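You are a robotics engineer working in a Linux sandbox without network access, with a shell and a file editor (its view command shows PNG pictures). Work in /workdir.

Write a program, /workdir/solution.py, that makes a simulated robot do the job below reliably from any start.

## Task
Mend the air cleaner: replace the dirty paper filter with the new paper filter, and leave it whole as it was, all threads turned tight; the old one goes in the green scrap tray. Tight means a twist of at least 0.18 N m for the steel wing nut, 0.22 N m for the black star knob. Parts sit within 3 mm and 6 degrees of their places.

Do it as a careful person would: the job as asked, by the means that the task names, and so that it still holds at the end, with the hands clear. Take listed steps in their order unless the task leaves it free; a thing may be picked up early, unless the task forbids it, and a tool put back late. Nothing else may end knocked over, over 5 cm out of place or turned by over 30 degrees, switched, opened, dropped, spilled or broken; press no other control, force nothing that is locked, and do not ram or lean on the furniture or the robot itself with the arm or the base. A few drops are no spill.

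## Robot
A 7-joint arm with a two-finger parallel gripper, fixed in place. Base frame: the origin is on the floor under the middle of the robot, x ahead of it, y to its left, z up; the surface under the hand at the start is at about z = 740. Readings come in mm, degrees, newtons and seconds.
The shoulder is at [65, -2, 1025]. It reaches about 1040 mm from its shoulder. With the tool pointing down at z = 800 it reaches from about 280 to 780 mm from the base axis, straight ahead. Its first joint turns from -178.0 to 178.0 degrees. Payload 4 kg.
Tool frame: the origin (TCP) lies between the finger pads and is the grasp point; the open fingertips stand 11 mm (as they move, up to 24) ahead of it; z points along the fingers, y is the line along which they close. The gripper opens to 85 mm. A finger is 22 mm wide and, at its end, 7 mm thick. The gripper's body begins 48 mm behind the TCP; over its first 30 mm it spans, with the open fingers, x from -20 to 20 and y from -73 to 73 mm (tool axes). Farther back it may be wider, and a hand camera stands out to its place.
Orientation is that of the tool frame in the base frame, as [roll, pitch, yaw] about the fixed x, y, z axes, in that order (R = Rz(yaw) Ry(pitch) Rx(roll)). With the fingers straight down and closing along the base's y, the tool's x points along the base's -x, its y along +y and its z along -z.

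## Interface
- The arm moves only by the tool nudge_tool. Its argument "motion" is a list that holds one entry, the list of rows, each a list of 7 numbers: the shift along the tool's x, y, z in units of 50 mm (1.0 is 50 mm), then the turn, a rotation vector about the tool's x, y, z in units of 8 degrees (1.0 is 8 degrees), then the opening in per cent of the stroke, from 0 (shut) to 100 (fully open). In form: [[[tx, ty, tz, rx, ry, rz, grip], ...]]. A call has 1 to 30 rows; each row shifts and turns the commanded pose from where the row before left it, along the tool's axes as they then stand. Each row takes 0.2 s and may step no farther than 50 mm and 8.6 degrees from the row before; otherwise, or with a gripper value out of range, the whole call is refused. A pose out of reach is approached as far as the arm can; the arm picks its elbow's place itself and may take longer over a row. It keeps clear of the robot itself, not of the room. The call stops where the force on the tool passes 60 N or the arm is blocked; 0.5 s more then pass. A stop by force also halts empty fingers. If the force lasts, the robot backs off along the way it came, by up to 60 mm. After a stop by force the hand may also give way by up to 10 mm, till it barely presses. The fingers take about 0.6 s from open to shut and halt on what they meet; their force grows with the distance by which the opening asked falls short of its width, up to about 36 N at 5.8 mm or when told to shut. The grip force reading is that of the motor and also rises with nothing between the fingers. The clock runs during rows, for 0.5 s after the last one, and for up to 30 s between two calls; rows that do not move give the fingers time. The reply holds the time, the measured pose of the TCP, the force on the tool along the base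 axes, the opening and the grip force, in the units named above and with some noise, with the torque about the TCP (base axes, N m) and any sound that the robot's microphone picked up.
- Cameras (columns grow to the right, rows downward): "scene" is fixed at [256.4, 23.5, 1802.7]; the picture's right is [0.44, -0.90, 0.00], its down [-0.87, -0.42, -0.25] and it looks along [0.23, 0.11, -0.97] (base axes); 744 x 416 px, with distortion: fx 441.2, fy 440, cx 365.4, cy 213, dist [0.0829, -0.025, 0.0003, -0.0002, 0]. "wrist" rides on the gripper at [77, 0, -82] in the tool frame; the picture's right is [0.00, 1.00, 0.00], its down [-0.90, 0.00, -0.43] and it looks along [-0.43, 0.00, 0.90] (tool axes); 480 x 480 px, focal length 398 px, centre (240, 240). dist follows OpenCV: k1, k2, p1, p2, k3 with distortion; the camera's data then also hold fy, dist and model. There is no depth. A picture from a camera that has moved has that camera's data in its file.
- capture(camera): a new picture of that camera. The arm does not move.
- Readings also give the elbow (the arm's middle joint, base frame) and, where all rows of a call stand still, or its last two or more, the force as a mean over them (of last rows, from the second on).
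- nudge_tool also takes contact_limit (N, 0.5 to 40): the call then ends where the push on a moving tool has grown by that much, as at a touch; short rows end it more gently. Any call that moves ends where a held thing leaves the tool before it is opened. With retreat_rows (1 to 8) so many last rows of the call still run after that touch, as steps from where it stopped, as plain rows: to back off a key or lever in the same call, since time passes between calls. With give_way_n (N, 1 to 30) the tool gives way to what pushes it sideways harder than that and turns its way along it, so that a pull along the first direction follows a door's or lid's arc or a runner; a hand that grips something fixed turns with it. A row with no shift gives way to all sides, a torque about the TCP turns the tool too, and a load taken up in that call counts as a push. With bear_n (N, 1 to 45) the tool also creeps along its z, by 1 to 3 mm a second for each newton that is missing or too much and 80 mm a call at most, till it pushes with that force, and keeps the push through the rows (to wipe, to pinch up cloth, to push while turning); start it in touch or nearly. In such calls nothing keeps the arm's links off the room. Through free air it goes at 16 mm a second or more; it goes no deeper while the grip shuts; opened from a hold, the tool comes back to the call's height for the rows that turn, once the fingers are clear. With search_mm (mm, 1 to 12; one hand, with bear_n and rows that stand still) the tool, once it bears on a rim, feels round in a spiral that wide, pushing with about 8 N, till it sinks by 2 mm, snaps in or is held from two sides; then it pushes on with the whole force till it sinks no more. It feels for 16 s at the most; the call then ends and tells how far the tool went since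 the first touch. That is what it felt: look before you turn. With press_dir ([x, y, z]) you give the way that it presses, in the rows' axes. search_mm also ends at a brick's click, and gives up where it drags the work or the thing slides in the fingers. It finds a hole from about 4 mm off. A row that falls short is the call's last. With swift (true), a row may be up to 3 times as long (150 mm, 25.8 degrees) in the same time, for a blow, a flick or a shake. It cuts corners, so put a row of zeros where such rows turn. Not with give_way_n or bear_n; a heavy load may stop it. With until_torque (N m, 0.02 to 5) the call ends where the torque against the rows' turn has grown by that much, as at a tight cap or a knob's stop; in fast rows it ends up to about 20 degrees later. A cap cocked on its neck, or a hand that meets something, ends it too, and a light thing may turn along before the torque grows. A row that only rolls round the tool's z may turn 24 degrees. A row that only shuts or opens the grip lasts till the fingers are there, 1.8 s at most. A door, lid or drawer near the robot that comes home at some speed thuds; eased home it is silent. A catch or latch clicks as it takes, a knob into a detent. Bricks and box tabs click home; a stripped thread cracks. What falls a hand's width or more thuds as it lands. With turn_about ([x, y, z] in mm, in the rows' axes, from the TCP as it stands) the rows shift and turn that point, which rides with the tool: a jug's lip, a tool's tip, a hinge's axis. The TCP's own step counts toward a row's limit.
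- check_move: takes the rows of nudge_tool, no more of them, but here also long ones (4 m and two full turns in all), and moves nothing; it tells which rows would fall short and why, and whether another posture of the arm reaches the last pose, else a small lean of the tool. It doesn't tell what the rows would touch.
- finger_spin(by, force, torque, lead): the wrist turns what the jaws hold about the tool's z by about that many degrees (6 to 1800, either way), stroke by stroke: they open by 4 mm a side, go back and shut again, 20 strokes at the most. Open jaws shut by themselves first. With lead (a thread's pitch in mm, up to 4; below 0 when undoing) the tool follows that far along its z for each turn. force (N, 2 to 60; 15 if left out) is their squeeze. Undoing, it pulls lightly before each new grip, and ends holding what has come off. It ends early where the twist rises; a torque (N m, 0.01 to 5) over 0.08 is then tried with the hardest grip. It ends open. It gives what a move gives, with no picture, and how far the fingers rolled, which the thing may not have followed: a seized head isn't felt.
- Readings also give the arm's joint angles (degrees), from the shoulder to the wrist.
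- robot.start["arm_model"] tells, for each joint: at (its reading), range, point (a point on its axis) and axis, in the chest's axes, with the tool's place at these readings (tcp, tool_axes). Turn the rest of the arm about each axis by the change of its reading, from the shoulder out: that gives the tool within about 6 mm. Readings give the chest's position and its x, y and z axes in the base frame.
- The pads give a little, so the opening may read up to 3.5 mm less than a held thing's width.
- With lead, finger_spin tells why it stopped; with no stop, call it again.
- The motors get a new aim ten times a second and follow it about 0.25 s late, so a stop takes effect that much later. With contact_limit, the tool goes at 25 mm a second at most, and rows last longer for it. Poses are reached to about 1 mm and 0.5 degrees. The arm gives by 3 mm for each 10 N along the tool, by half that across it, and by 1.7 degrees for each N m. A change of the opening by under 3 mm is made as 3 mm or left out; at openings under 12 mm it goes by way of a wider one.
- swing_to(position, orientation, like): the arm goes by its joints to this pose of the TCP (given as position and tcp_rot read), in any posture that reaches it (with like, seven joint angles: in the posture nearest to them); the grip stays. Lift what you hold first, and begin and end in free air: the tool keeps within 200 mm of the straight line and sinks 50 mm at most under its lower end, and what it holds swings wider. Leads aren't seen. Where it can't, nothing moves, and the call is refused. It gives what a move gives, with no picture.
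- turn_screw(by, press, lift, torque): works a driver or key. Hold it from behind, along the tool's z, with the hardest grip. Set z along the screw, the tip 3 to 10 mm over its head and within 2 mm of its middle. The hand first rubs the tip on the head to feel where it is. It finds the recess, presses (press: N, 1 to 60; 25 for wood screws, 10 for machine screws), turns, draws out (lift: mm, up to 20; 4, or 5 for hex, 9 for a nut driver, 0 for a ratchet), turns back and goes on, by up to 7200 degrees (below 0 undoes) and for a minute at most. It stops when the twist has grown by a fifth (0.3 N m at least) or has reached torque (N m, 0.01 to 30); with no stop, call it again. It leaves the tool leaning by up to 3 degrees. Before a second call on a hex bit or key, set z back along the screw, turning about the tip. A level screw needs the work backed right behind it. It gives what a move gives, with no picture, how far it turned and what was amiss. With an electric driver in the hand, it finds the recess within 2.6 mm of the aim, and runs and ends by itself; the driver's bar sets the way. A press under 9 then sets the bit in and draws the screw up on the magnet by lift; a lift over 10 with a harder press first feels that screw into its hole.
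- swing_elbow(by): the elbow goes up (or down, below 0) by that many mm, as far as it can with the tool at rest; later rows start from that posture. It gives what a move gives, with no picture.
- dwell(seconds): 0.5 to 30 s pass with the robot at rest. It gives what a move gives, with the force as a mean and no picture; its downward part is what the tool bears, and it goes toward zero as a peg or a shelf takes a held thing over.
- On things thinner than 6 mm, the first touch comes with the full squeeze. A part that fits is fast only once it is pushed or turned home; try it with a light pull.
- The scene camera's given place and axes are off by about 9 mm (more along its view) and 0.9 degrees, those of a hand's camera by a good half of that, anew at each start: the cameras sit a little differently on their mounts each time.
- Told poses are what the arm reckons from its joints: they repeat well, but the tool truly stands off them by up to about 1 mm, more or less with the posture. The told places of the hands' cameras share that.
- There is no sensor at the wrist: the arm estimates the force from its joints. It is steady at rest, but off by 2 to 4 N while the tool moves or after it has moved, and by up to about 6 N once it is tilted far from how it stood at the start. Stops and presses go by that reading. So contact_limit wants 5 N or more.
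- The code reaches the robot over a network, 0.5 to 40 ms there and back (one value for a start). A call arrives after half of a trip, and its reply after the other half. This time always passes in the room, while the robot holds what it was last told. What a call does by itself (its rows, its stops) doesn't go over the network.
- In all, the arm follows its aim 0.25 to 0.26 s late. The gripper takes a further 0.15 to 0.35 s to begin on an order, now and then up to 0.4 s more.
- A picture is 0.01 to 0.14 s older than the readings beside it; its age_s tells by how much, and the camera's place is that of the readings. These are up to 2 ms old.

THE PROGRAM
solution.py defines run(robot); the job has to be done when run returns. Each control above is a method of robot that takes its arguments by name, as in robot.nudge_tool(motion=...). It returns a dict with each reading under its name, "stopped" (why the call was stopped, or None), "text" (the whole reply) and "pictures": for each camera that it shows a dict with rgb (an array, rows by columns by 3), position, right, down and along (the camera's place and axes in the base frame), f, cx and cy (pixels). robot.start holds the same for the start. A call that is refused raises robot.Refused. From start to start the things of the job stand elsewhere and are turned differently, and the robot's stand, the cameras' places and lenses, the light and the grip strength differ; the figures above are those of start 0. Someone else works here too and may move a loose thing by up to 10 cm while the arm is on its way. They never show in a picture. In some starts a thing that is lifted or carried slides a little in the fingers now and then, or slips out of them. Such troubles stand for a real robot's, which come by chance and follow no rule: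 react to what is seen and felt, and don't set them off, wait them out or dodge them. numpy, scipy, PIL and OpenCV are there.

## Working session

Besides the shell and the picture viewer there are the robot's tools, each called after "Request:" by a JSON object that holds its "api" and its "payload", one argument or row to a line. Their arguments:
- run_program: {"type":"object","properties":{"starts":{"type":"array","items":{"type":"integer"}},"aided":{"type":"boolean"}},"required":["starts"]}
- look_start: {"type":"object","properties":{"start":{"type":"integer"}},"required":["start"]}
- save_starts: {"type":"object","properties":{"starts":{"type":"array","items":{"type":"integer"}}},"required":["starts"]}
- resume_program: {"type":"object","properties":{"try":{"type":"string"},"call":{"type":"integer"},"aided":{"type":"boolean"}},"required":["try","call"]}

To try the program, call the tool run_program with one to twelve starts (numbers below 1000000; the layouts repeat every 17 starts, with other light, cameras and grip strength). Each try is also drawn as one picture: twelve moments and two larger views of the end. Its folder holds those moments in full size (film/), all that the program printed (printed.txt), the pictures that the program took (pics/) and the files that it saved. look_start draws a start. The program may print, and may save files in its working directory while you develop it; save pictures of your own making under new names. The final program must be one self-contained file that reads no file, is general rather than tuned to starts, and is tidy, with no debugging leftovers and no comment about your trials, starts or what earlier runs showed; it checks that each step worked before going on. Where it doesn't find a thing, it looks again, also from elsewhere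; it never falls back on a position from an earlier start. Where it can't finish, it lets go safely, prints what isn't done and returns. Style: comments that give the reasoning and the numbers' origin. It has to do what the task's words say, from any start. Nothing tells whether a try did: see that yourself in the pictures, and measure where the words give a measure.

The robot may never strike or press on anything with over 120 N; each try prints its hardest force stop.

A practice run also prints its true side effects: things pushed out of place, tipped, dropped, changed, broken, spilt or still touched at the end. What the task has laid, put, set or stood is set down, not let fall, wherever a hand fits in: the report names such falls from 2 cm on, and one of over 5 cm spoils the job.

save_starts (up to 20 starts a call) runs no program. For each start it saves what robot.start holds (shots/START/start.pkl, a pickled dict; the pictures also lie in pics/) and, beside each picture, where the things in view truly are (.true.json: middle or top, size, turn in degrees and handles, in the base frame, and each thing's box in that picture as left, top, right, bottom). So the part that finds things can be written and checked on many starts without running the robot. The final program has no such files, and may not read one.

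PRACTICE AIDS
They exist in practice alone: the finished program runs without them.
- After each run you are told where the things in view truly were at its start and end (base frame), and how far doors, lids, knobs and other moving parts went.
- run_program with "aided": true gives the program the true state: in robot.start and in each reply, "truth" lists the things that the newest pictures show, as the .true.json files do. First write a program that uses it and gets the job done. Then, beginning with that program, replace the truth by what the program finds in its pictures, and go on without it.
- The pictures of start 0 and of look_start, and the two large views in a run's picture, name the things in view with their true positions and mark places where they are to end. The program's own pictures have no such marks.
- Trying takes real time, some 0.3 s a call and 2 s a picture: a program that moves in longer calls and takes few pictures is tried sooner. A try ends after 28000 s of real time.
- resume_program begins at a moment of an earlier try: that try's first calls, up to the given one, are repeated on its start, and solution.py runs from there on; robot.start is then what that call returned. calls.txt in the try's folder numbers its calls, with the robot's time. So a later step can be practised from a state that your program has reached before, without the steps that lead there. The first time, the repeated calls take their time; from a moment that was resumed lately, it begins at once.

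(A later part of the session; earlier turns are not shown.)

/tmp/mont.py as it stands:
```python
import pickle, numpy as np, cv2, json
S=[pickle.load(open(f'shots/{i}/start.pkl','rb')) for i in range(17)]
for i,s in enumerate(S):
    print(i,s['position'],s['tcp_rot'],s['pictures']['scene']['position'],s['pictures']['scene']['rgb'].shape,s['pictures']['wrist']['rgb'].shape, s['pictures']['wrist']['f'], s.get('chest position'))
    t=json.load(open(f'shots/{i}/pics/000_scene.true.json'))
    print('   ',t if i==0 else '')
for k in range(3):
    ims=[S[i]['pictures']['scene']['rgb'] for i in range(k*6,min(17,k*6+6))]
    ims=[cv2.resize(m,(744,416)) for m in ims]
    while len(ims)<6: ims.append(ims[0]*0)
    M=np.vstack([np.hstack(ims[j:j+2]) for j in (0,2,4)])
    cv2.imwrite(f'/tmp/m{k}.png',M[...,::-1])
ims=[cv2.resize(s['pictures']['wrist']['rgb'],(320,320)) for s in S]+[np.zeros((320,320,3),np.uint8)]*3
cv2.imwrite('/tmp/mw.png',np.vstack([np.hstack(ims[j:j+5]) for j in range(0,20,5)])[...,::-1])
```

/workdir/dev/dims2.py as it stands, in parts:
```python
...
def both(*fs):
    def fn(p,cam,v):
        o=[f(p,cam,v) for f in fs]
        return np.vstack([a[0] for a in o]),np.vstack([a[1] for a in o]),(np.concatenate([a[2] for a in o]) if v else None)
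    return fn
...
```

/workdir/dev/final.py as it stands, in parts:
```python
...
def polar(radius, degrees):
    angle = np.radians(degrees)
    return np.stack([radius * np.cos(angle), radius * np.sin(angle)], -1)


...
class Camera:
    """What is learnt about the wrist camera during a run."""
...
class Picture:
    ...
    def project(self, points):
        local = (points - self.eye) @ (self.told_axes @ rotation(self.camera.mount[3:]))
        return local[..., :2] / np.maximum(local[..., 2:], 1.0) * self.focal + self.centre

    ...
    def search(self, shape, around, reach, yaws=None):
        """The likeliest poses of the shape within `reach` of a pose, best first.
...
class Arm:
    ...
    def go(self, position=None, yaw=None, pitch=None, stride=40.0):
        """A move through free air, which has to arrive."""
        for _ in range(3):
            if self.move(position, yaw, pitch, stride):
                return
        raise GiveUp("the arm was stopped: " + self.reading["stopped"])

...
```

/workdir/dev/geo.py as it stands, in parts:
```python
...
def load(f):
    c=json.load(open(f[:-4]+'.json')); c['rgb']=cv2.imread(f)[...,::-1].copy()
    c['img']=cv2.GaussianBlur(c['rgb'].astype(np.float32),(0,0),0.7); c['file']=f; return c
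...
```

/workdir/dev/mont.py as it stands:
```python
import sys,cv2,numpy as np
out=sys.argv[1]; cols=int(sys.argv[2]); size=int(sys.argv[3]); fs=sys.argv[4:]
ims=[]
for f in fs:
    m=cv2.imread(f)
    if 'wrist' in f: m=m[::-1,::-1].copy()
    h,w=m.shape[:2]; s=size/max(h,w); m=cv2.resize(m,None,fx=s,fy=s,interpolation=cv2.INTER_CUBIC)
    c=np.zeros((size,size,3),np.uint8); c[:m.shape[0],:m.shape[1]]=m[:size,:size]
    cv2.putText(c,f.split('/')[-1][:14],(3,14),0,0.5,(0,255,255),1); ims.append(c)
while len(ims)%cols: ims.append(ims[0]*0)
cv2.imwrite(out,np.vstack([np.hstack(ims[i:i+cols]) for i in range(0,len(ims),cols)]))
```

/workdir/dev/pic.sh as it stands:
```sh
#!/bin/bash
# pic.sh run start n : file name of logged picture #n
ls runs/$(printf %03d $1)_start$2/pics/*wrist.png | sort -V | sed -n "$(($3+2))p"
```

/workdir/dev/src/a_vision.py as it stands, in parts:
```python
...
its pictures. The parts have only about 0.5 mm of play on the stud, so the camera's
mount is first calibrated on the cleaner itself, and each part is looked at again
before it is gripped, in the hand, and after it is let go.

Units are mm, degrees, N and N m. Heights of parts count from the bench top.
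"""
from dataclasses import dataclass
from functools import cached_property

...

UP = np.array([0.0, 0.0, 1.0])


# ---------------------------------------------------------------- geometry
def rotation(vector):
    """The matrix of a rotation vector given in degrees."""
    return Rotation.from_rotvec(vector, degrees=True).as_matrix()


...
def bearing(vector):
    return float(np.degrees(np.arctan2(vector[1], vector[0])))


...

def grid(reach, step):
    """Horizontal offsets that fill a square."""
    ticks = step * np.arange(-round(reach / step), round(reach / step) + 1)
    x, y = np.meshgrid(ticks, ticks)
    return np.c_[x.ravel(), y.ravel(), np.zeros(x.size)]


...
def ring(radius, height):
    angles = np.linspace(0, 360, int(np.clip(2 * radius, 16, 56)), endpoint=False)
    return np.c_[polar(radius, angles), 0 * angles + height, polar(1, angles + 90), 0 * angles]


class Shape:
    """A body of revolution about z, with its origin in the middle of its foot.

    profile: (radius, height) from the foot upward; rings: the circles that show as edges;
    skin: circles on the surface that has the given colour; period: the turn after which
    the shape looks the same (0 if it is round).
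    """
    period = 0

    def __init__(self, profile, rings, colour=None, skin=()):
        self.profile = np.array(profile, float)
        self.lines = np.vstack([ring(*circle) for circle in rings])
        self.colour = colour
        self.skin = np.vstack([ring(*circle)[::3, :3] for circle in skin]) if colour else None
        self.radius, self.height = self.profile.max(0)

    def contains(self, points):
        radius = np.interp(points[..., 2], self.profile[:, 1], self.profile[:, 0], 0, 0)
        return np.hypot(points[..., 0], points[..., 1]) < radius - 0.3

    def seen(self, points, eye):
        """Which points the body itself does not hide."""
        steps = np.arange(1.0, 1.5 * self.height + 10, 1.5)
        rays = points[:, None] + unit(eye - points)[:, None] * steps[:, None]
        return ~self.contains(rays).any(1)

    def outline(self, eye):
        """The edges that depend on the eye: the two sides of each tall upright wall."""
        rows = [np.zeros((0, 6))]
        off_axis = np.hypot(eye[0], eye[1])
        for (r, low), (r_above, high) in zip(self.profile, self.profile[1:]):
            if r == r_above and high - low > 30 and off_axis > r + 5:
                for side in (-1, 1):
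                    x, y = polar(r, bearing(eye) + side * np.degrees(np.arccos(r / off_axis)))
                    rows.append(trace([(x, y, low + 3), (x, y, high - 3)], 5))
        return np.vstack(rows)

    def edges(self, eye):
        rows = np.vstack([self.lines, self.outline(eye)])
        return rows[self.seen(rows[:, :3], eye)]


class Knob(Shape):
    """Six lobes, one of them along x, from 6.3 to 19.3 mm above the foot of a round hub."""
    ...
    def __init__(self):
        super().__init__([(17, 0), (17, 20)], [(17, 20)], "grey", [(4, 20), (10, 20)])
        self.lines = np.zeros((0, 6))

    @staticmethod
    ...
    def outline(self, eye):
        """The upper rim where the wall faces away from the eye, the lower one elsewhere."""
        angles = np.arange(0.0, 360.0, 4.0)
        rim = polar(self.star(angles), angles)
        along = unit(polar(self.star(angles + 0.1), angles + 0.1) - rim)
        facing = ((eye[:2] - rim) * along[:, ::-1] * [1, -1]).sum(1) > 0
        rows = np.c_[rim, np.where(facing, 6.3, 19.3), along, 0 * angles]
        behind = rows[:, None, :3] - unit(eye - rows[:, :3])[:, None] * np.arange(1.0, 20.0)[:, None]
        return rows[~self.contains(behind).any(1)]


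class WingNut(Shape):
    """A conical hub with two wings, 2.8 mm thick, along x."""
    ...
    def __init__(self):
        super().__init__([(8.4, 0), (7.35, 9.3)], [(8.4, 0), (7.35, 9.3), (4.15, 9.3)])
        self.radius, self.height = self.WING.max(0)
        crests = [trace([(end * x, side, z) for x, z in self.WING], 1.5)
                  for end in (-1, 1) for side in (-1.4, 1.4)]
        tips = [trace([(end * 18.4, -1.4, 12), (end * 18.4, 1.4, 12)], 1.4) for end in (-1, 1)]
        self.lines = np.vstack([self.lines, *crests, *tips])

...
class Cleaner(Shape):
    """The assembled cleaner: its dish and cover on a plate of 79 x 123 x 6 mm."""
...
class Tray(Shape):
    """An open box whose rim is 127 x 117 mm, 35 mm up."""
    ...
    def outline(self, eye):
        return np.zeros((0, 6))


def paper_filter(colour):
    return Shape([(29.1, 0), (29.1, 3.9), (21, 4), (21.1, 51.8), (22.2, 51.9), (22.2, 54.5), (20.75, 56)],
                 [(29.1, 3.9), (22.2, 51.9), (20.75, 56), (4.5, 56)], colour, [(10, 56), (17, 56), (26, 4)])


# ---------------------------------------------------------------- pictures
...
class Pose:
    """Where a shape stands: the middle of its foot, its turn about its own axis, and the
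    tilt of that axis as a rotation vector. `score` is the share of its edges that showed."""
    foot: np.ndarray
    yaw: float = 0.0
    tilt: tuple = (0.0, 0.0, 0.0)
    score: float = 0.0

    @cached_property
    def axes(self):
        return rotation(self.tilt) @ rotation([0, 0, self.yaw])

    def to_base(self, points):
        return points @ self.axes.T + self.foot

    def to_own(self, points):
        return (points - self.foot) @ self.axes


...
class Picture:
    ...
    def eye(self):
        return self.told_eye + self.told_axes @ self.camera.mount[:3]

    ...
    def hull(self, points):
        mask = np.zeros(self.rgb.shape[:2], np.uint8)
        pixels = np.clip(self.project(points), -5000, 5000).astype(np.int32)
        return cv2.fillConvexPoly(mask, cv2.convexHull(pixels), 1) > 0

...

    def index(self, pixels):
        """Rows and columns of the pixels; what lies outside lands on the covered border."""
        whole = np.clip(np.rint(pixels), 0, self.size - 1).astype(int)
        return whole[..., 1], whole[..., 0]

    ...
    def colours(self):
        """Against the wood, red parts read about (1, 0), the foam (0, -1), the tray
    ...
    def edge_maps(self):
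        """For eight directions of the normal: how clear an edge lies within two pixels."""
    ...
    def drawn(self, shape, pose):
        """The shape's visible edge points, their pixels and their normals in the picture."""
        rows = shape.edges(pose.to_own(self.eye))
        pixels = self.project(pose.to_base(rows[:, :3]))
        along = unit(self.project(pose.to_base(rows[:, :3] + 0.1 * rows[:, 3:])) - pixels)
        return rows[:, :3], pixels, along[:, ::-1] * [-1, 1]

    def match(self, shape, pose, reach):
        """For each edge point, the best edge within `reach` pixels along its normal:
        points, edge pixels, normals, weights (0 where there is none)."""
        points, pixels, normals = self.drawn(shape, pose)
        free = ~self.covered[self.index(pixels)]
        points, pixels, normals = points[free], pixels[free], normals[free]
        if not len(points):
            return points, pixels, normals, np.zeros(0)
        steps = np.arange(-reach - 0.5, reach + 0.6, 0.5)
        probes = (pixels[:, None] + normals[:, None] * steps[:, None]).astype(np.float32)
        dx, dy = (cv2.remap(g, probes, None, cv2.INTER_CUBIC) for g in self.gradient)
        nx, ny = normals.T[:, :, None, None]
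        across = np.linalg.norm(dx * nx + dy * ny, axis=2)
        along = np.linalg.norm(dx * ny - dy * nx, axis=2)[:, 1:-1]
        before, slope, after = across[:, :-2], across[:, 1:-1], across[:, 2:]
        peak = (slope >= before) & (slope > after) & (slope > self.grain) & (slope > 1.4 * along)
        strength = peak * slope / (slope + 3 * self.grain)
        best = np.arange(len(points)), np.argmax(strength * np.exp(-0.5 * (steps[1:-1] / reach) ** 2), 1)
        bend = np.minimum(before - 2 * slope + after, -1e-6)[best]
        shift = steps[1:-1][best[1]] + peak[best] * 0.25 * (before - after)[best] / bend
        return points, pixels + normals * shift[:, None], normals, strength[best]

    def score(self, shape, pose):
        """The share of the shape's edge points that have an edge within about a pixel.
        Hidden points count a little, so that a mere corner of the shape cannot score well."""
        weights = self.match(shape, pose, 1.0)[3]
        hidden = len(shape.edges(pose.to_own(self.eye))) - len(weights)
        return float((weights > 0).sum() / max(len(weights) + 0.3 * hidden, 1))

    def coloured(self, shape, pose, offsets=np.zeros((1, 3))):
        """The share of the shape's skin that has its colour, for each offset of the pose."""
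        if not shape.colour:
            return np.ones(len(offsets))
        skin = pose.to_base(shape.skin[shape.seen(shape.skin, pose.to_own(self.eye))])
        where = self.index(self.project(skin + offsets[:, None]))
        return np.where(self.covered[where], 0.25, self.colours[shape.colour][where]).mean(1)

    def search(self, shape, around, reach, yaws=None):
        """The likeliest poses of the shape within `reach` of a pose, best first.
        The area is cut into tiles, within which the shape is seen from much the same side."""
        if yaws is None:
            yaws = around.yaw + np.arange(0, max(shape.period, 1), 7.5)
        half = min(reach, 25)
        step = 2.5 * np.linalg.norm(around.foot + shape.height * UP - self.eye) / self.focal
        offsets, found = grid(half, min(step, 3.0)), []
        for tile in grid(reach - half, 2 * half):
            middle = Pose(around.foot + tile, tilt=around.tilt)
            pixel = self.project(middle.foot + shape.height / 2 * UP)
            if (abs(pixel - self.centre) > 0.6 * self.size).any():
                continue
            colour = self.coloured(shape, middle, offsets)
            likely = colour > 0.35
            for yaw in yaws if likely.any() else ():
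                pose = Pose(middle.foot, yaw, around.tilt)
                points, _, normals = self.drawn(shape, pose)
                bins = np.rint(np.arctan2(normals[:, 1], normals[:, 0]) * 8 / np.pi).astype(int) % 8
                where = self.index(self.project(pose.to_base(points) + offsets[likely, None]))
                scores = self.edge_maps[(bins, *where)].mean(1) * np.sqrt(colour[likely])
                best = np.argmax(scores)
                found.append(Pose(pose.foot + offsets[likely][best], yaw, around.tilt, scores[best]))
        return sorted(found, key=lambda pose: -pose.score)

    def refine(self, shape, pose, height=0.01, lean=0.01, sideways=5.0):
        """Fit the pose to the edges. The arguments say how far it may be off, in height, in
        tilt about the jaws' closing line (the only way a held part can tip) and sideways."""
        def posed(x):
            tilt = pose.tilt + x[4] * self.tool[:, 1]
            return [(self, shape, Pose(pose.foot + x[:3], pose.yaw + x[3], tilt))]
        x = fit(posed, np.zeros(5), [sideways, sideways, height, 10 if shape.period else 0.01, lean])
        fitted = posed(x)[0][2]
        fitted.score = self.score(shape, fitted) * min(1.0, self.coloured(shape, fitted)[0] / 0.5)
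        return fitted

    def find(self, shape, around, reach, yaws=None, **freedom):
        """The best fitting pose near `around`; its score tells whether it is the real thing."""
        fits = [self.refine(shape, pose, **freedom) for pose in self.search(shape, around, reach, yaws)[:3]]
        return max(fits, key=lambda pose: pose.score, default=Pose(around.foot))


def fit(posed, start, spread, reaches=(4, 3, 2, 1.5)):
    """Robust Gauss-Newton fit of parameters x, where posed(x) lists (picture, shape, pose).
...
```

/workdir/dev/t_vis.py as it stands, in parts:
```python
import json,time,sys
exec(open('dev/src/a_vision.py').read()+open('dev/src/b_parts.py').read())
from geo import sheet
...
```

View /workdir/pics/m_cam.png

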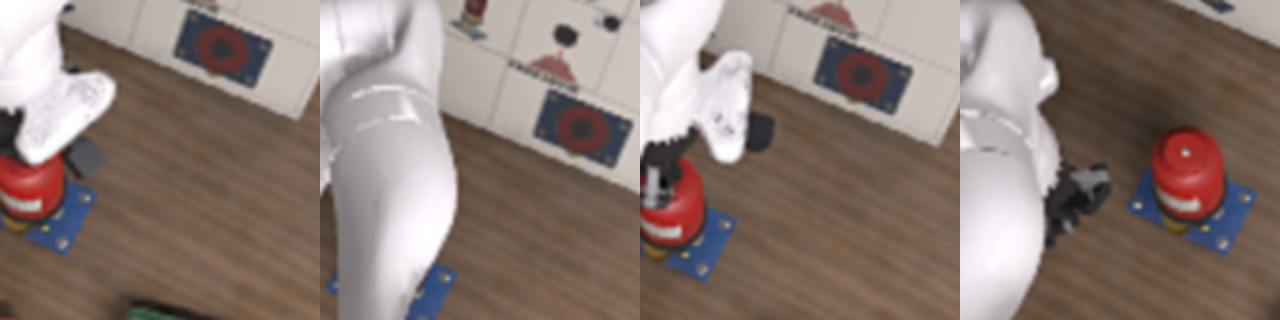

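```bash
cd /workdir && python - <<'EOF'
import pickle
for s in (0,4,5,11):
    L=pickle.load(open(f'runs/018_start{s}/log.pkl','rb'))
    out=[];prev=None
    for i,p in enumerate(L['pics']):
        for t in p['truth'] or []:
            if 'cover' in t['name']:
                v=(t['yaw'],t['foot_top_z'][0])
                if v!=prev: out.append('#%d:%d@%d'%(i,*v))
                prev=v
    print(s,' '.join(out))
EOF
python dev/mont.py pics/m_lab.png 4 360 $(for n in 3 4 5 6 7 8 9 10; do dev/pic.sh 18 0 $n; done)
```

```text
0 #0:-90@790 #30:-90@909 #31:-70@914 #32:-74@754 #33:-74@740 #118:-94@914 #119:-94@790
4 #0:-90@790 #30:-90@909 #31:-68@914 #32:-68@755 #33:-68@740 #117:-67@740 #118:-90@914 #119:-90@790
5 #0:-90@790 #30:-90@909 #31:-68@915 #32:-68@755 #33:-68@740 #118:-90@913 #119:-90@790
11 #0:-90@790 #31:-90@909 #32:-70@914 #33:-70@755 #34:-70@740 #130:-90@914 #131:-90@790
```

View /workdir/pics/m_lab.png

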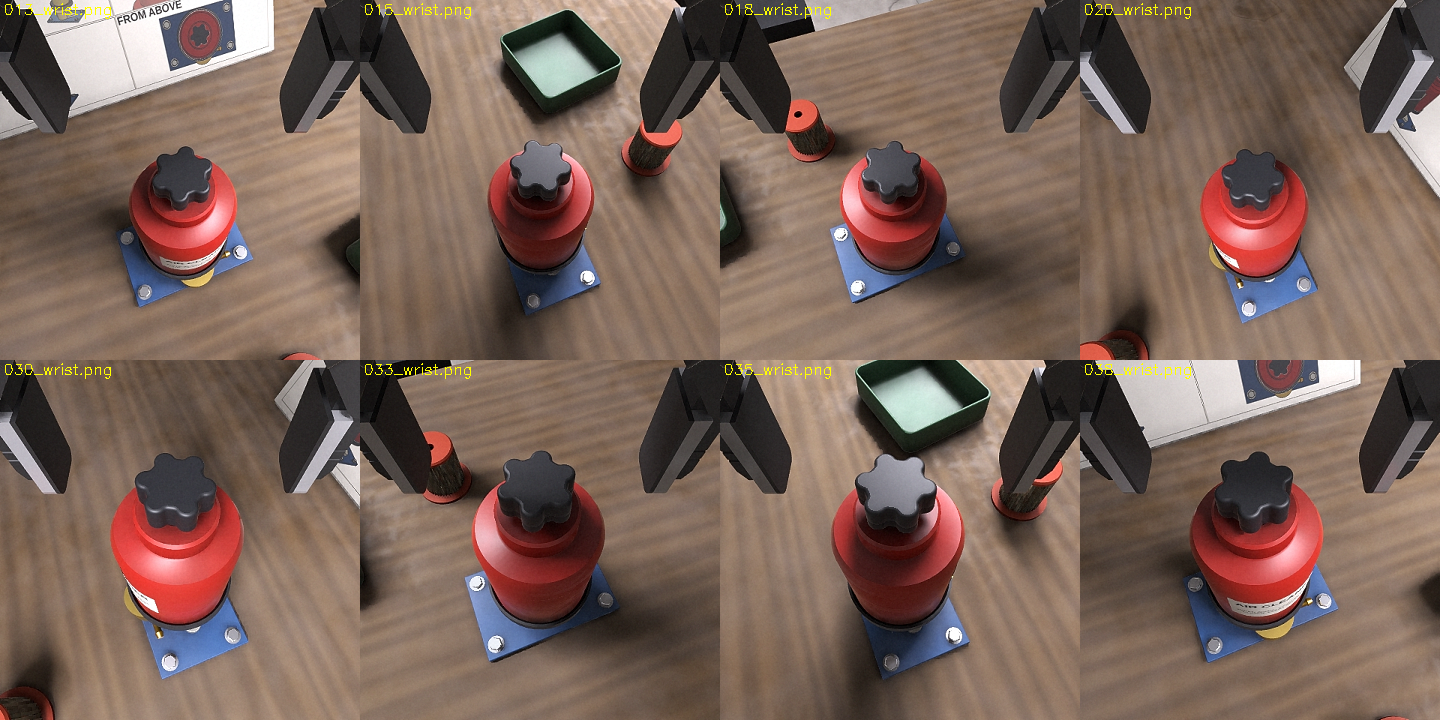

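```bash
cd /workdir && cat > dev/logs.py <<'EOF'
import pickle,glob,re,sys,numpy as np,cv2
from PIL import Image
sys.path.insert(0,'/workdir/dev')
import final as F
class Run:
    def __init__(s,run,start):
        s.dir=f'/workdir/runs/{run:03d}_start{start}'; s.L=pickle.load(open(s.dir+'/log.pkl','rb'))
        s.files=sorted(glob.glob(s.dir+'/pics/*wrist.png'),key=lambda f:int(re.search(r'(\d+)_wrist',f)[1]))[1:]
        s.cam=F.Camera(); s.cam.mount=s.L['mount']; s.cam.wood=s.L['wood']; s.cam.margin=1.0; s.n=len(s.L['pics']); s.stud=s.L['stud']
    def pic(s,n):
        r=dict(s.L['pics'][n]); r['pictures']={'wrist':{**r['cam'],'rgb':np.array(Image.open(s.files[n]).convert('RGB'))}}
        p=F.Picture(r,s.cam); p.truth=r.get('truth') or []; p.raw=r; return p
    def truth(s,n,name): return next((t for t in s.L['pics'][n].get('truth') or [] if name in t['name'] and 'centre' in t),None)
EOF
cat > /tmp/t.py <<'EOF'
from logs import *
rows=[]
for st,n in ((0,10),(0,7),(0,3),(5,10),(4,7)):
    R=Run(18,st); p=R.pic(n)
    a,z=np.meshgrid(np.arange(90,270,0.2),np.arange(90,0,-0.5))
    P=np.dstack([F.polar(36.2,a),z+50])+R.stud
    px=p.project(P).astype(np.float32)
    im=cv2.remap(p.rgb,px,None,cv2.INTER_CUBIC).clip(0,255).astype(np.uint8).copy()
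    for d in range(90,270,10): cv2.line(im,((d-90)*5,0),((d-90)*5,8),(0,255,0)); cv2.putText(im,str(d),((d-90)*5,20),0,0.35,(0,255,0))
    for h in range(0,90,10): cv2.line(im,(0,(90-h)*2),(12,(90-h)*2),(0,255,0)); cv2.putText(im,str(h),(14,(90-h)*2),0,0.35,(0,255,0))
    rows.append(im)
Image.fromarray(np.vstack(rows)).save('/workdir/pics/m_unwrap.png')
EOF
cd dev && cp /tmp/t.py t_tmp.py && python t_tmp.py
```

```text
(no output)
```

View /workdir/pics/m_unwrap.png

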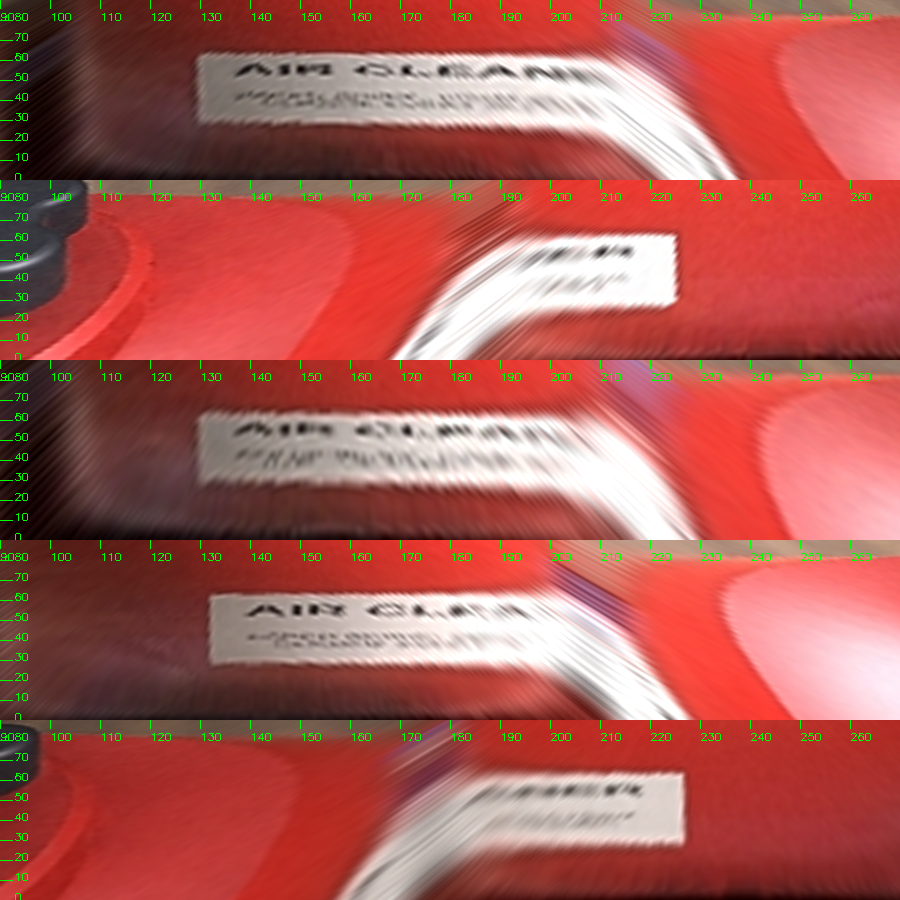

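```bash
cd /workdir && cat runs/01[4-9]_start*/printed.txt | grep STOP | sed -e 's/.* n[0-9]* \(.*\)STOP in row [0-9]*/\1/' | cut -c1-90 | sort | uniq -c | sort -rn | head; python - <<'EOF'
import pickle,glob,re
S=set()
for f in glob.glob('runs/01[689]_start*/log.pkl'):
    for p in pickle.load(open(f,'rb'))['pics']:
        if p.get('stopped'): S.add(re.sub(r'[\d.]+','N',p['stopped']))
for s in S: print(s)
EOF
grep -h "^ *mount" runs/018_start*/printed.txt | sed 's/.*stud//' | awk 'NR%2==0' | cut -c1-40 | tr '\n' ';'
```

```text
  14767 co=6.0 : the force on the tool changed by as much as was aske
    126 co=6.0 : the force on the tool changed by as much as was ask
     10 un=0.3 : the torque grew by the amount asked; the commanded p
     10 : the held thing left the tool; the commanded pose is 
      8 un=0.3 : the torque grew by the amount asked; the commanded 
      5 co=6.0 : the held thing left the tool; the commanded pose is
      2 co=6.0 : the held thing left the tool; the commanded pose is 
      2 : the held thing left the tool; the commanded pose is
      1 : the force on the tool passed its limit at 74 N (the 
      1 : the force on the tool passed its limit at 60 N (the 
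 [549.59, 210.02, 739.5] 177.4 wood [0.1; [650.42, 109.53, 739.6] 0.6 wood [0.25,; [649.88, 210.41, 739.7] -0.8 wood [0.23; [649.52, 159.79, 738.3] -0.3 wood [0.1,; [700.51, 210.02, 740.3] 0.7 wood [0.26,; [549.6, 159.97, 739.8] 180.0 wood [0.24; [700.25, 160.0, 739.4] 178.5 wood [0.21; [550.18, 60.68, 740.3] 0.1 wood [0.21, ; [600.02, 208.78, 740.1] -1.2 wood [0.23; [550.42, 110.09, 739.9] 0.0 wood [0.21,; [549.83, 109.95, 739.3] 0.0 wood [0.26,; [600.06, 110.92, 740.7] 1.0 wood [0.21,;
```

```bash
cd /workdir && cp -r dev/src dev/src_018 && python - <<'EOF'
import re
p='dev/src/a_vision.py'; s=open(p).read()
def rep(a,b):
    global s
    assert s.count(a)==1,(s.count(a),a)
    s=s.replace(a,b)

rep('''mount is first calibrated on the cleaner itself, and each part is looked at again
before it is gripped, in the hand, and after it is let go.

Units are mm, degrees, N and N m. Heights of parts count from the bench top.
''','''mount is first calibrated on the cleaner itself, and each part is looked at again
before it is gripped, in the hand, and after it is let go. A part that is not where
it should be is searched for in every attitude and set upright, and its step begins again.

Units are mm, degrees, N and N m. Heights of parts count from the bench top. The sizes
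of the parts and fingers were measured in calibrated pictures of the wrist camera.
''')
rep('''def grid(reach, step):''','''def best(poses):
    return max(poses, key=lambda pose: pose.score)


def grid(reach, step):''')

# ---- shapes
rep('''    profile: (radius, height) from the foot upward; rings: the circles that show as edges;
    skin: circles on the surface that has the given colour; period: the turn after which
    the shape looks the same (0 if it is round).
    """
    period = 0

    def __init__(self, profile, rings, colour=None, skin=()):
        self.profile = np.array(profile, float)
        self.lines = np.vstack([ring(*circle) for circle in rings])
        self.colour = colour
        self.skin = np.vstack([ring(*circle)[::3, :3] for circle in skin]) if colour else None
        self.radius, self.height = self.profile.max(0)
''','''    profile: (radius, height) from the foot upward; rings: the circles that show as edges;
    skin: circles on the surface that has the given colour; under: the radii of further rings
    that show only from below; period: the turn after which it looks the same (0 if round).
    """
    period = 0

    def __init__(self, profile, rings, colour=None, skin=(), under=()):
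        self.profile = np.array(profile, float)
        self.lines = np.vstack([NO_LINES, *(ring(*circle) for circle in rings)])
        self.under = np.vstack([NO_LINES, *(ring(radius, 0) for radius in under)])
        self.colour = colour
        self.skin = np.vstack([NO_LINES, *(ring(*circle)[::3] for circle in skin)])[:, :3]
        self.radius, self.height = self.profile.max(0)

    @cached_property
    def cloud(self):
        return np.vstack([self.lines, *(ring(*circle) for circle in self.profile)])[:, :3]

    def support(self, pose):
        """The point under the middle of the posed shape, level with its lowest point."""
        return np.array([*pose.to_base(self.height / 2 * UP)[:2], pose.to_base(self.cloud)[:, 2].min()])
''')
rep('''UP = np.array([0.0, 0.0, 1.0])
''','''UP = np.array([0.0, 0.0, 1.0])
NO_LINES = np.zeros((0, 6))
''')
rep('''        rows = [np.zeros((0, 6))]
''','''        rows = [NO_LINES]
''')
rep('''        rows = np.vstack([self.lines, self.outline(eye)])
''','''        rows = np.vstack([self.lines, self.outline(eye), self.under if eye[2] < 0 else NO_LINES])
''')
rep('''        super().__init__([(17, 0), (17, 20)], [(17, 20)], "grey", [(4, 20), (10, 20)])
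        self.lines = np.zeros((0, 6))
''','''        super().__init__([(17, 0), (17, 20)], [], "grey", [(4, 20), (10, 20), (11, 6)])
''')
rep('''        """The upper rim where the wall faces away from the eye, the lower one elsewhere."""
''','''        """Black on black shows no edge, so only the silhouette counts: those stretches of the
        two rims at which either the wall or the face is turned to the eye, but not both."""
''')
rep('''        rows = np.c_[rim, np.where(facing, 6.3, 19.3), along, 0 * angles]
''','''        rows = np.vstack([np.c_[rim, 0 * angles + z, along, 0 * angles][facing != face_shows]
                          for z, face_shows in ((6.3, eye[2] < 6.3), (19.3, eye[2] > 19.3))])
''')
rep('''[(8.4, 0), (7.35, 9.3), (4.15, 9.3)])''','''[(8.4, 0), (7.35, 9.3), (4.15, 9.3)], under=[4.15])''')
rep('''        return np.zeros((0, 6))


def paper''','''        return NO_LINES


def paper''')
rep('''                 [(29.1, 3.9), (22.2, 51.9), (20.75, 56), (4.5, 56)], colour, [(10, 56), (17, 56), (26, 4)])
''','''                 [(29.1, 3.9), (22.2, 51.9), (20.75, 56), (4.5, 56)],
                 colour, [(10, 56), (17, 56), (26, 4), (20, 0)], under=[29.1, 4.5])
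''')

# ---- poses
rep('''    @cached_property
    def axes(self):
        return rotation(self.tilt) @ rotation([0, 0, self.yaw])
''','''    @classmethod
    def of(cls, foot, axes, way=None):
        """From a matrix. If a bearing is given, only the lean toward that side is kept."""
        way = bearing(axes[:, 2]) if way is None else way
        lean = bearing((axes[2, 2], axes[:2, 2] @ polar(1, way)))
        tilt = np.array([*polar(lean, way + 90), 0])
        return cls(foot, bearing(rotation(tilt).T @ axes[:, 0]), tilt)

    @cached_property
    def axes(self):
        return rotation(self.tilt) @ rotation([0, 0, self.yaw])

    @property
    def lean(self):
        return float(np.linalg.norm(self.tilt))
''')

# ---- pictures
rep('''    def index(self, pixels):''','''    def hide(self, shape, pose):
        """Count a held part as covered, with room for it to have slid."""
        cloud = pose.to_base(1.1 * shape.cloud)
        self.covered |= self.hull(np.vstack([cloud, cloud - 10 * UP]))

    def index(self, pixels):''')
rep('''        if not shape.colour:
            return np.ones(len(offsets))
        skin = pose.to_base(shape.skin[shape.seen(shape.skin, pose.to_own(self.eye))])
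''','''        skin = pose.to_base(shape.skin[shape.seen(shape.skin, pose.to_own(self.eye))])
        if not shape.colour or not len(skin):
            return np.ones(len(offsets))
''')
rep('''    def score(self, shape, pose):
        """The share of the shape's edge points that have an edge within about a pixel.
        Hidden points count a little, so that a mere corner of the shape cannot score well."""
        weights = self.match(shape, pose, 1.0)[3]
        hidden = len(shape.edges(pose.to_own(self.eye))) - len(weights)
        return float((weights > 0).sum() / max(len(weights) + 0.3 * hidden, 1))
''','''    def score(self, shape, pose):
        """The share of the shape's edge points that have an edge within about a pixel, less if
        the colour is wrong. Hidden points count a little, so a mere corner cannot score well."""
        weights = self.match(shape, pose, 1.0)[3]
        hidden = len(shape.edges(pose.to_own(self.eye))) - len(weights)
        share = (weights > 0).sum() / max(len(weights) + 0.3 * hidden, 1)
        return float(share * min(1.0, self.coloured(shape, pose)[0] / 0.5))
''')
a=s.index('    def search(self'); b=s.index('    def refine(self')
s=s[:a]+'''    def likeness(self, shape, pose, offsets):
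        """A quick, coarse score for each offset of the pose."""
        scores, colour = np.zeros(len(offsets)), self.coloured(shape, pose, offsets)
        likely = colour > 0.35
        if likely.any():
            points, _, normals = self.drawn(shape, pose)
            bins = np.rint(np.arctan2(normals[:, 1], normals[:, 0]) * 8 / np.pi).astype(int) % 8
            where = self.index(self.project(pose.to_base(points) + offsets[likely, None]))
            scores[likely] = self.edge_maps[(bins, *where)].sum(1) / max(len(bins), 1) * np.sqrt(colour[likely])
        return scores

    def search(self, shape, around, reach, yaws=None):
        """The likeliest upright poses of the shape within `reach` of a pose, best first.
        The area is cut into tiles, within which the shape is seen from much the same side."""
        if yaws is None:
            yaws = around.yaw + np.arange(0, max(shape.period, 1), 7.5)
        half = min(reach, 25)
        step = 2.5 * np.linalg.norm(around.foot + shape.height * UP - self.eye) / self.focal
        offsets, found = grid(half, min(step, 3.0)), []
        for middle in around.foot + grid(reach - half, 2 * half):
            if (abs(self.project(middle + shape.height / 2 * UP) - self.centre) > 0.6 * self.size).any():
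                continue
            for yaw in yaws:
                scores = self.likeness(shape, Pose(middle, yaw), offsets)
                if not scores.any():
                    break
                found.append(Pose(middle + offsets[np.argmax(scores)], yaw, score=scores.max()))
        return sorted(found, key=lambda pose: -pose.score)

'''+s[b:]
rep('''        fitted.score = self.score(shape, fitted) * min(1.0, self.coloured(shape, fitted)[0] / 0.5)
''','''        fitted.score = self.score(shape, fitted)
''')
rep('''        return max(fits, key=lambda pose: pose.score, default=Pose(around.foot))
''','''        return best([Pose(around.foot, around.yaw), *fits])
''')
rep('''        best = np.arange(len(points)), np.argmax(strength * np.exp(-0.5 * (steps[1:-1] / reach) ** 2), 1)
        bend = np.minimum(before - 2 * slope + after, -1e-6)[best]
        shift = steps[1:-1][best[1]] + peak[best] * 0.25 * (before - after)[best] / bend
        return points, pixels + normals * shift[:, None], normals, strength[best]
''','''        chosen = np.arange(len(points)), np.argmax(strength * np.exp(-0.5 * (steps[1:-1] / reach) ** 2), 1)
        bend = np.minimum(before - 2 * slope + after, -1e-6)[chosen]
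        shift = steps[1:-1][chosen[1]] + peak[chosen] * 0.25 * (before - after)[chosen] / bend
        return points, pixels + normals * shift[:, None], normals, strength[chosen]
''')
s+='''

def attitudes(shape, most):
    """Yaws and tilts up to a lean of `most`, so close that any edge is within 3 mm of one."""
    step = np.clip(np.degrees(6 / np.hypot(shape.radius, shape.height / 2)), 7, 20)
    for lean in np.linspace(0, most, round(most / step) + 1):
        for way in np.linspace(0, 360, max(1, round(360 * np.sin(np.radians(lean)) / step)), endpoint=False):
            for yaw in np.arange(0, max(shape.period, 1), step):
                yield yaw, (*polar(lean, way), 0.0)


def triangulate(pictures, shape, place, offsets, most):
    """The pose, in any attitude, that best fits pictures from several sides.
    The shape's support is tried at each offset from a place."""
    found = []
    for yaw, tilt in attitudes(shape, most):
        pose = Pose(place - shape.support(Pose(np.zeros(3), yaw, tilt)), yaw, tilt)
        scores = sum(picture.likeness(shape, pose, offsets) for picture in pictures)
        found.append(Pose(pose.foot + offsets[np.argmax(scores)], yaw, tilt, scores.max()))

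    def refine(pose):
        def posed(x):
            axes = rotation(x[3:]) @ pose.axes
            moved = Pose.of(pose.foot + x[:3] + (pose.axes - axes)[:, 2] * shape.height / 2, axes)
            return [(picture, shape, moved) for picture in pictures]
        fitted = posed(fit(posed, np.zeros(6), [5, 5, 5, 8, 8, 8], reaches=(6, 4, 3, 2, 1.5)))[0][2]
        # The worst view is left out, since something may stand in its way.
        fitted.score = float(np.mean(sorted(picture.score(shape, fitted) for picture in pictures)[1:]))
        return fitted

    return best(map(refine, sorted(found, key=lambda pose: -pose.score)[:8]))


def label_bearing(pictures, foot):
    """Which way the cover's white label faces, from pictures all round. The label spans
    96 degrees of the red wall, from 28 to 62 mm above the foot."""
    angles = np.arange(0.0, 360.0, 0.5)
    wall = foot + np.array([np.c_[polar(36.2, angles), 0 * angles + z] for z in range(34, 58, 4)])
    white = np.zeros(len(angles))
    for picture in pictures:
        where = picture.index(picture.project(wall))
        in_view = ~picture.covered[where] & (np.cos(np.radians(angles - bearing(picture.eye - foot))) > 0.64)
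        white += (in_view * np.where(picture.colours["red"][where], -1, 1)).sum(0)
    off_middle = abs((angles[:, None] - angles + 180) % 360 - 180)
    return float(angles[np.argmax(np.clip(51 - off_middle, 0, 6) @ white)])
'''
open(p,'w').write(s)
EOF
cat > dev/src/b_parts.py <<'EOF'


# ---------------------------------------------------------------- the parts

TRAY_FLOOR = 4.0
STUD_TOP = 162.6
LOWEST_HAND = STUD_TOP - 47     # over the stud: the palm is 48 mm behind the TCP
SURE = 0.55                     # parts that are there score 0.65 and more, chance fits under 0.4


@dataclass(eq=False)
class Part:
    name: str
    shape: Shape
    seat: float = 0.0       # height of its foot in the assembled cleaner
    hold: float = 0.0       # height of the TCP over its foot when it is gripped
    width: float = 0.0      # what the gripper reads on it
    opening: float = 0.0    # the opening with which the fingers go round it
    entry: float = STUD_TOP     # height of its foot where it first meets something on the way down
    soft: bool = False
    # For the threaded parts:
    lead: float = 0.0       # the thread's pitch
    thread: float = 0.0     # height of its foot where the thread begins
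    stroke: float = 0.0     # how far it is undone in one grip: a multiple of its period
    across: float = 0.0     # the hand's yaw against the part's when it is carried
    firm: float = 0.0       # what the gripper reads in the grip for torque, at the part's own yaw


CLEANER = Cleaner()
TRAY = Part("scrap tray", Tray())

# The filters and the foam are held as far down as LOWEST_HAND allows at their seats.
# The small parts are held with the fingertips just above their feet.
KNOB = Part("star knob", Knob(), seat=154, hold=28, width=29.4, opening=46,
            lead=1.0, thread=160.4, stroke=240, firm=29.4)
COVER = Part("cover", Shape(
    [(36.2, 0), (36.2, 81.5), (33.15, 87.85), (21.2, 90.8), (21.2, 102.4), (19.7, 104)],
    [(36.2, 0), (33.15, 87.85), (21.2, 90.8), (21.2, 102.4), (19.7, 104), (3.7, 104)],
    "red", [(12, 104), (28, 89.5), (36.2, 70)]), seat=50, hold=72, width=71.5, opening=85, entry=119)
# Held by its wing tips the nut stays square and centred; for torque the pads take its hub,
# and the wings then bear on them.
NUT = Part("wing nut", WingNut(), seat=119, hold=26.3, width=36.5, opening=48,
           lead=1.25, thread=128, stroke=180, across=90, firm=14.3)
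RETAINER = Part("retainer", Shape(
    [(29.1, 0), (29.1, 1.8), (13.2, 1.9), (13.2, 11.8), (12, 13)], [(29.1, 1.8), (12, 13), (4.4, 13)],
    "grey", [(8, 13), (19, 2), (25, 2), (19, 0)], under=[29.1, 4.4]), seat=106, hold=28, width=25.3, opening=46)
FOAM = Part("foam sleeve", Shape(
    [(29.3, 0), (29.3, 49.9), (28.4, 51)], [(29.3, 0.8), (28.4, 51), (24.1, 51)],
    "yellow", [(26.3, 51), (29.3, 40), (29.3, 20)], under=[24.1]),
    seat=54, hold=62.5, width=56, opening=76, entry=106, soft=True)
DIRTY = Part("dirty filter", paper_filter(None), seat=50, hold=67, width=43.7, opening=64)
NEW = Part("new filter", paper_filter("red"), seat=50, hold=67, width=43.4, opening=64)

# The foam is only nipped, by 6 mm, so that it stays round enough to go over the filter. Without
# the filter inside, it then bears barely 2 N and may creep down by a millimetre a second,
# so from the bench it is taken deeper.
FOAM_NIP = 52.5
FOAM_DEEP_HOLD = 48.0
EOF
```

```text
(no output)
```

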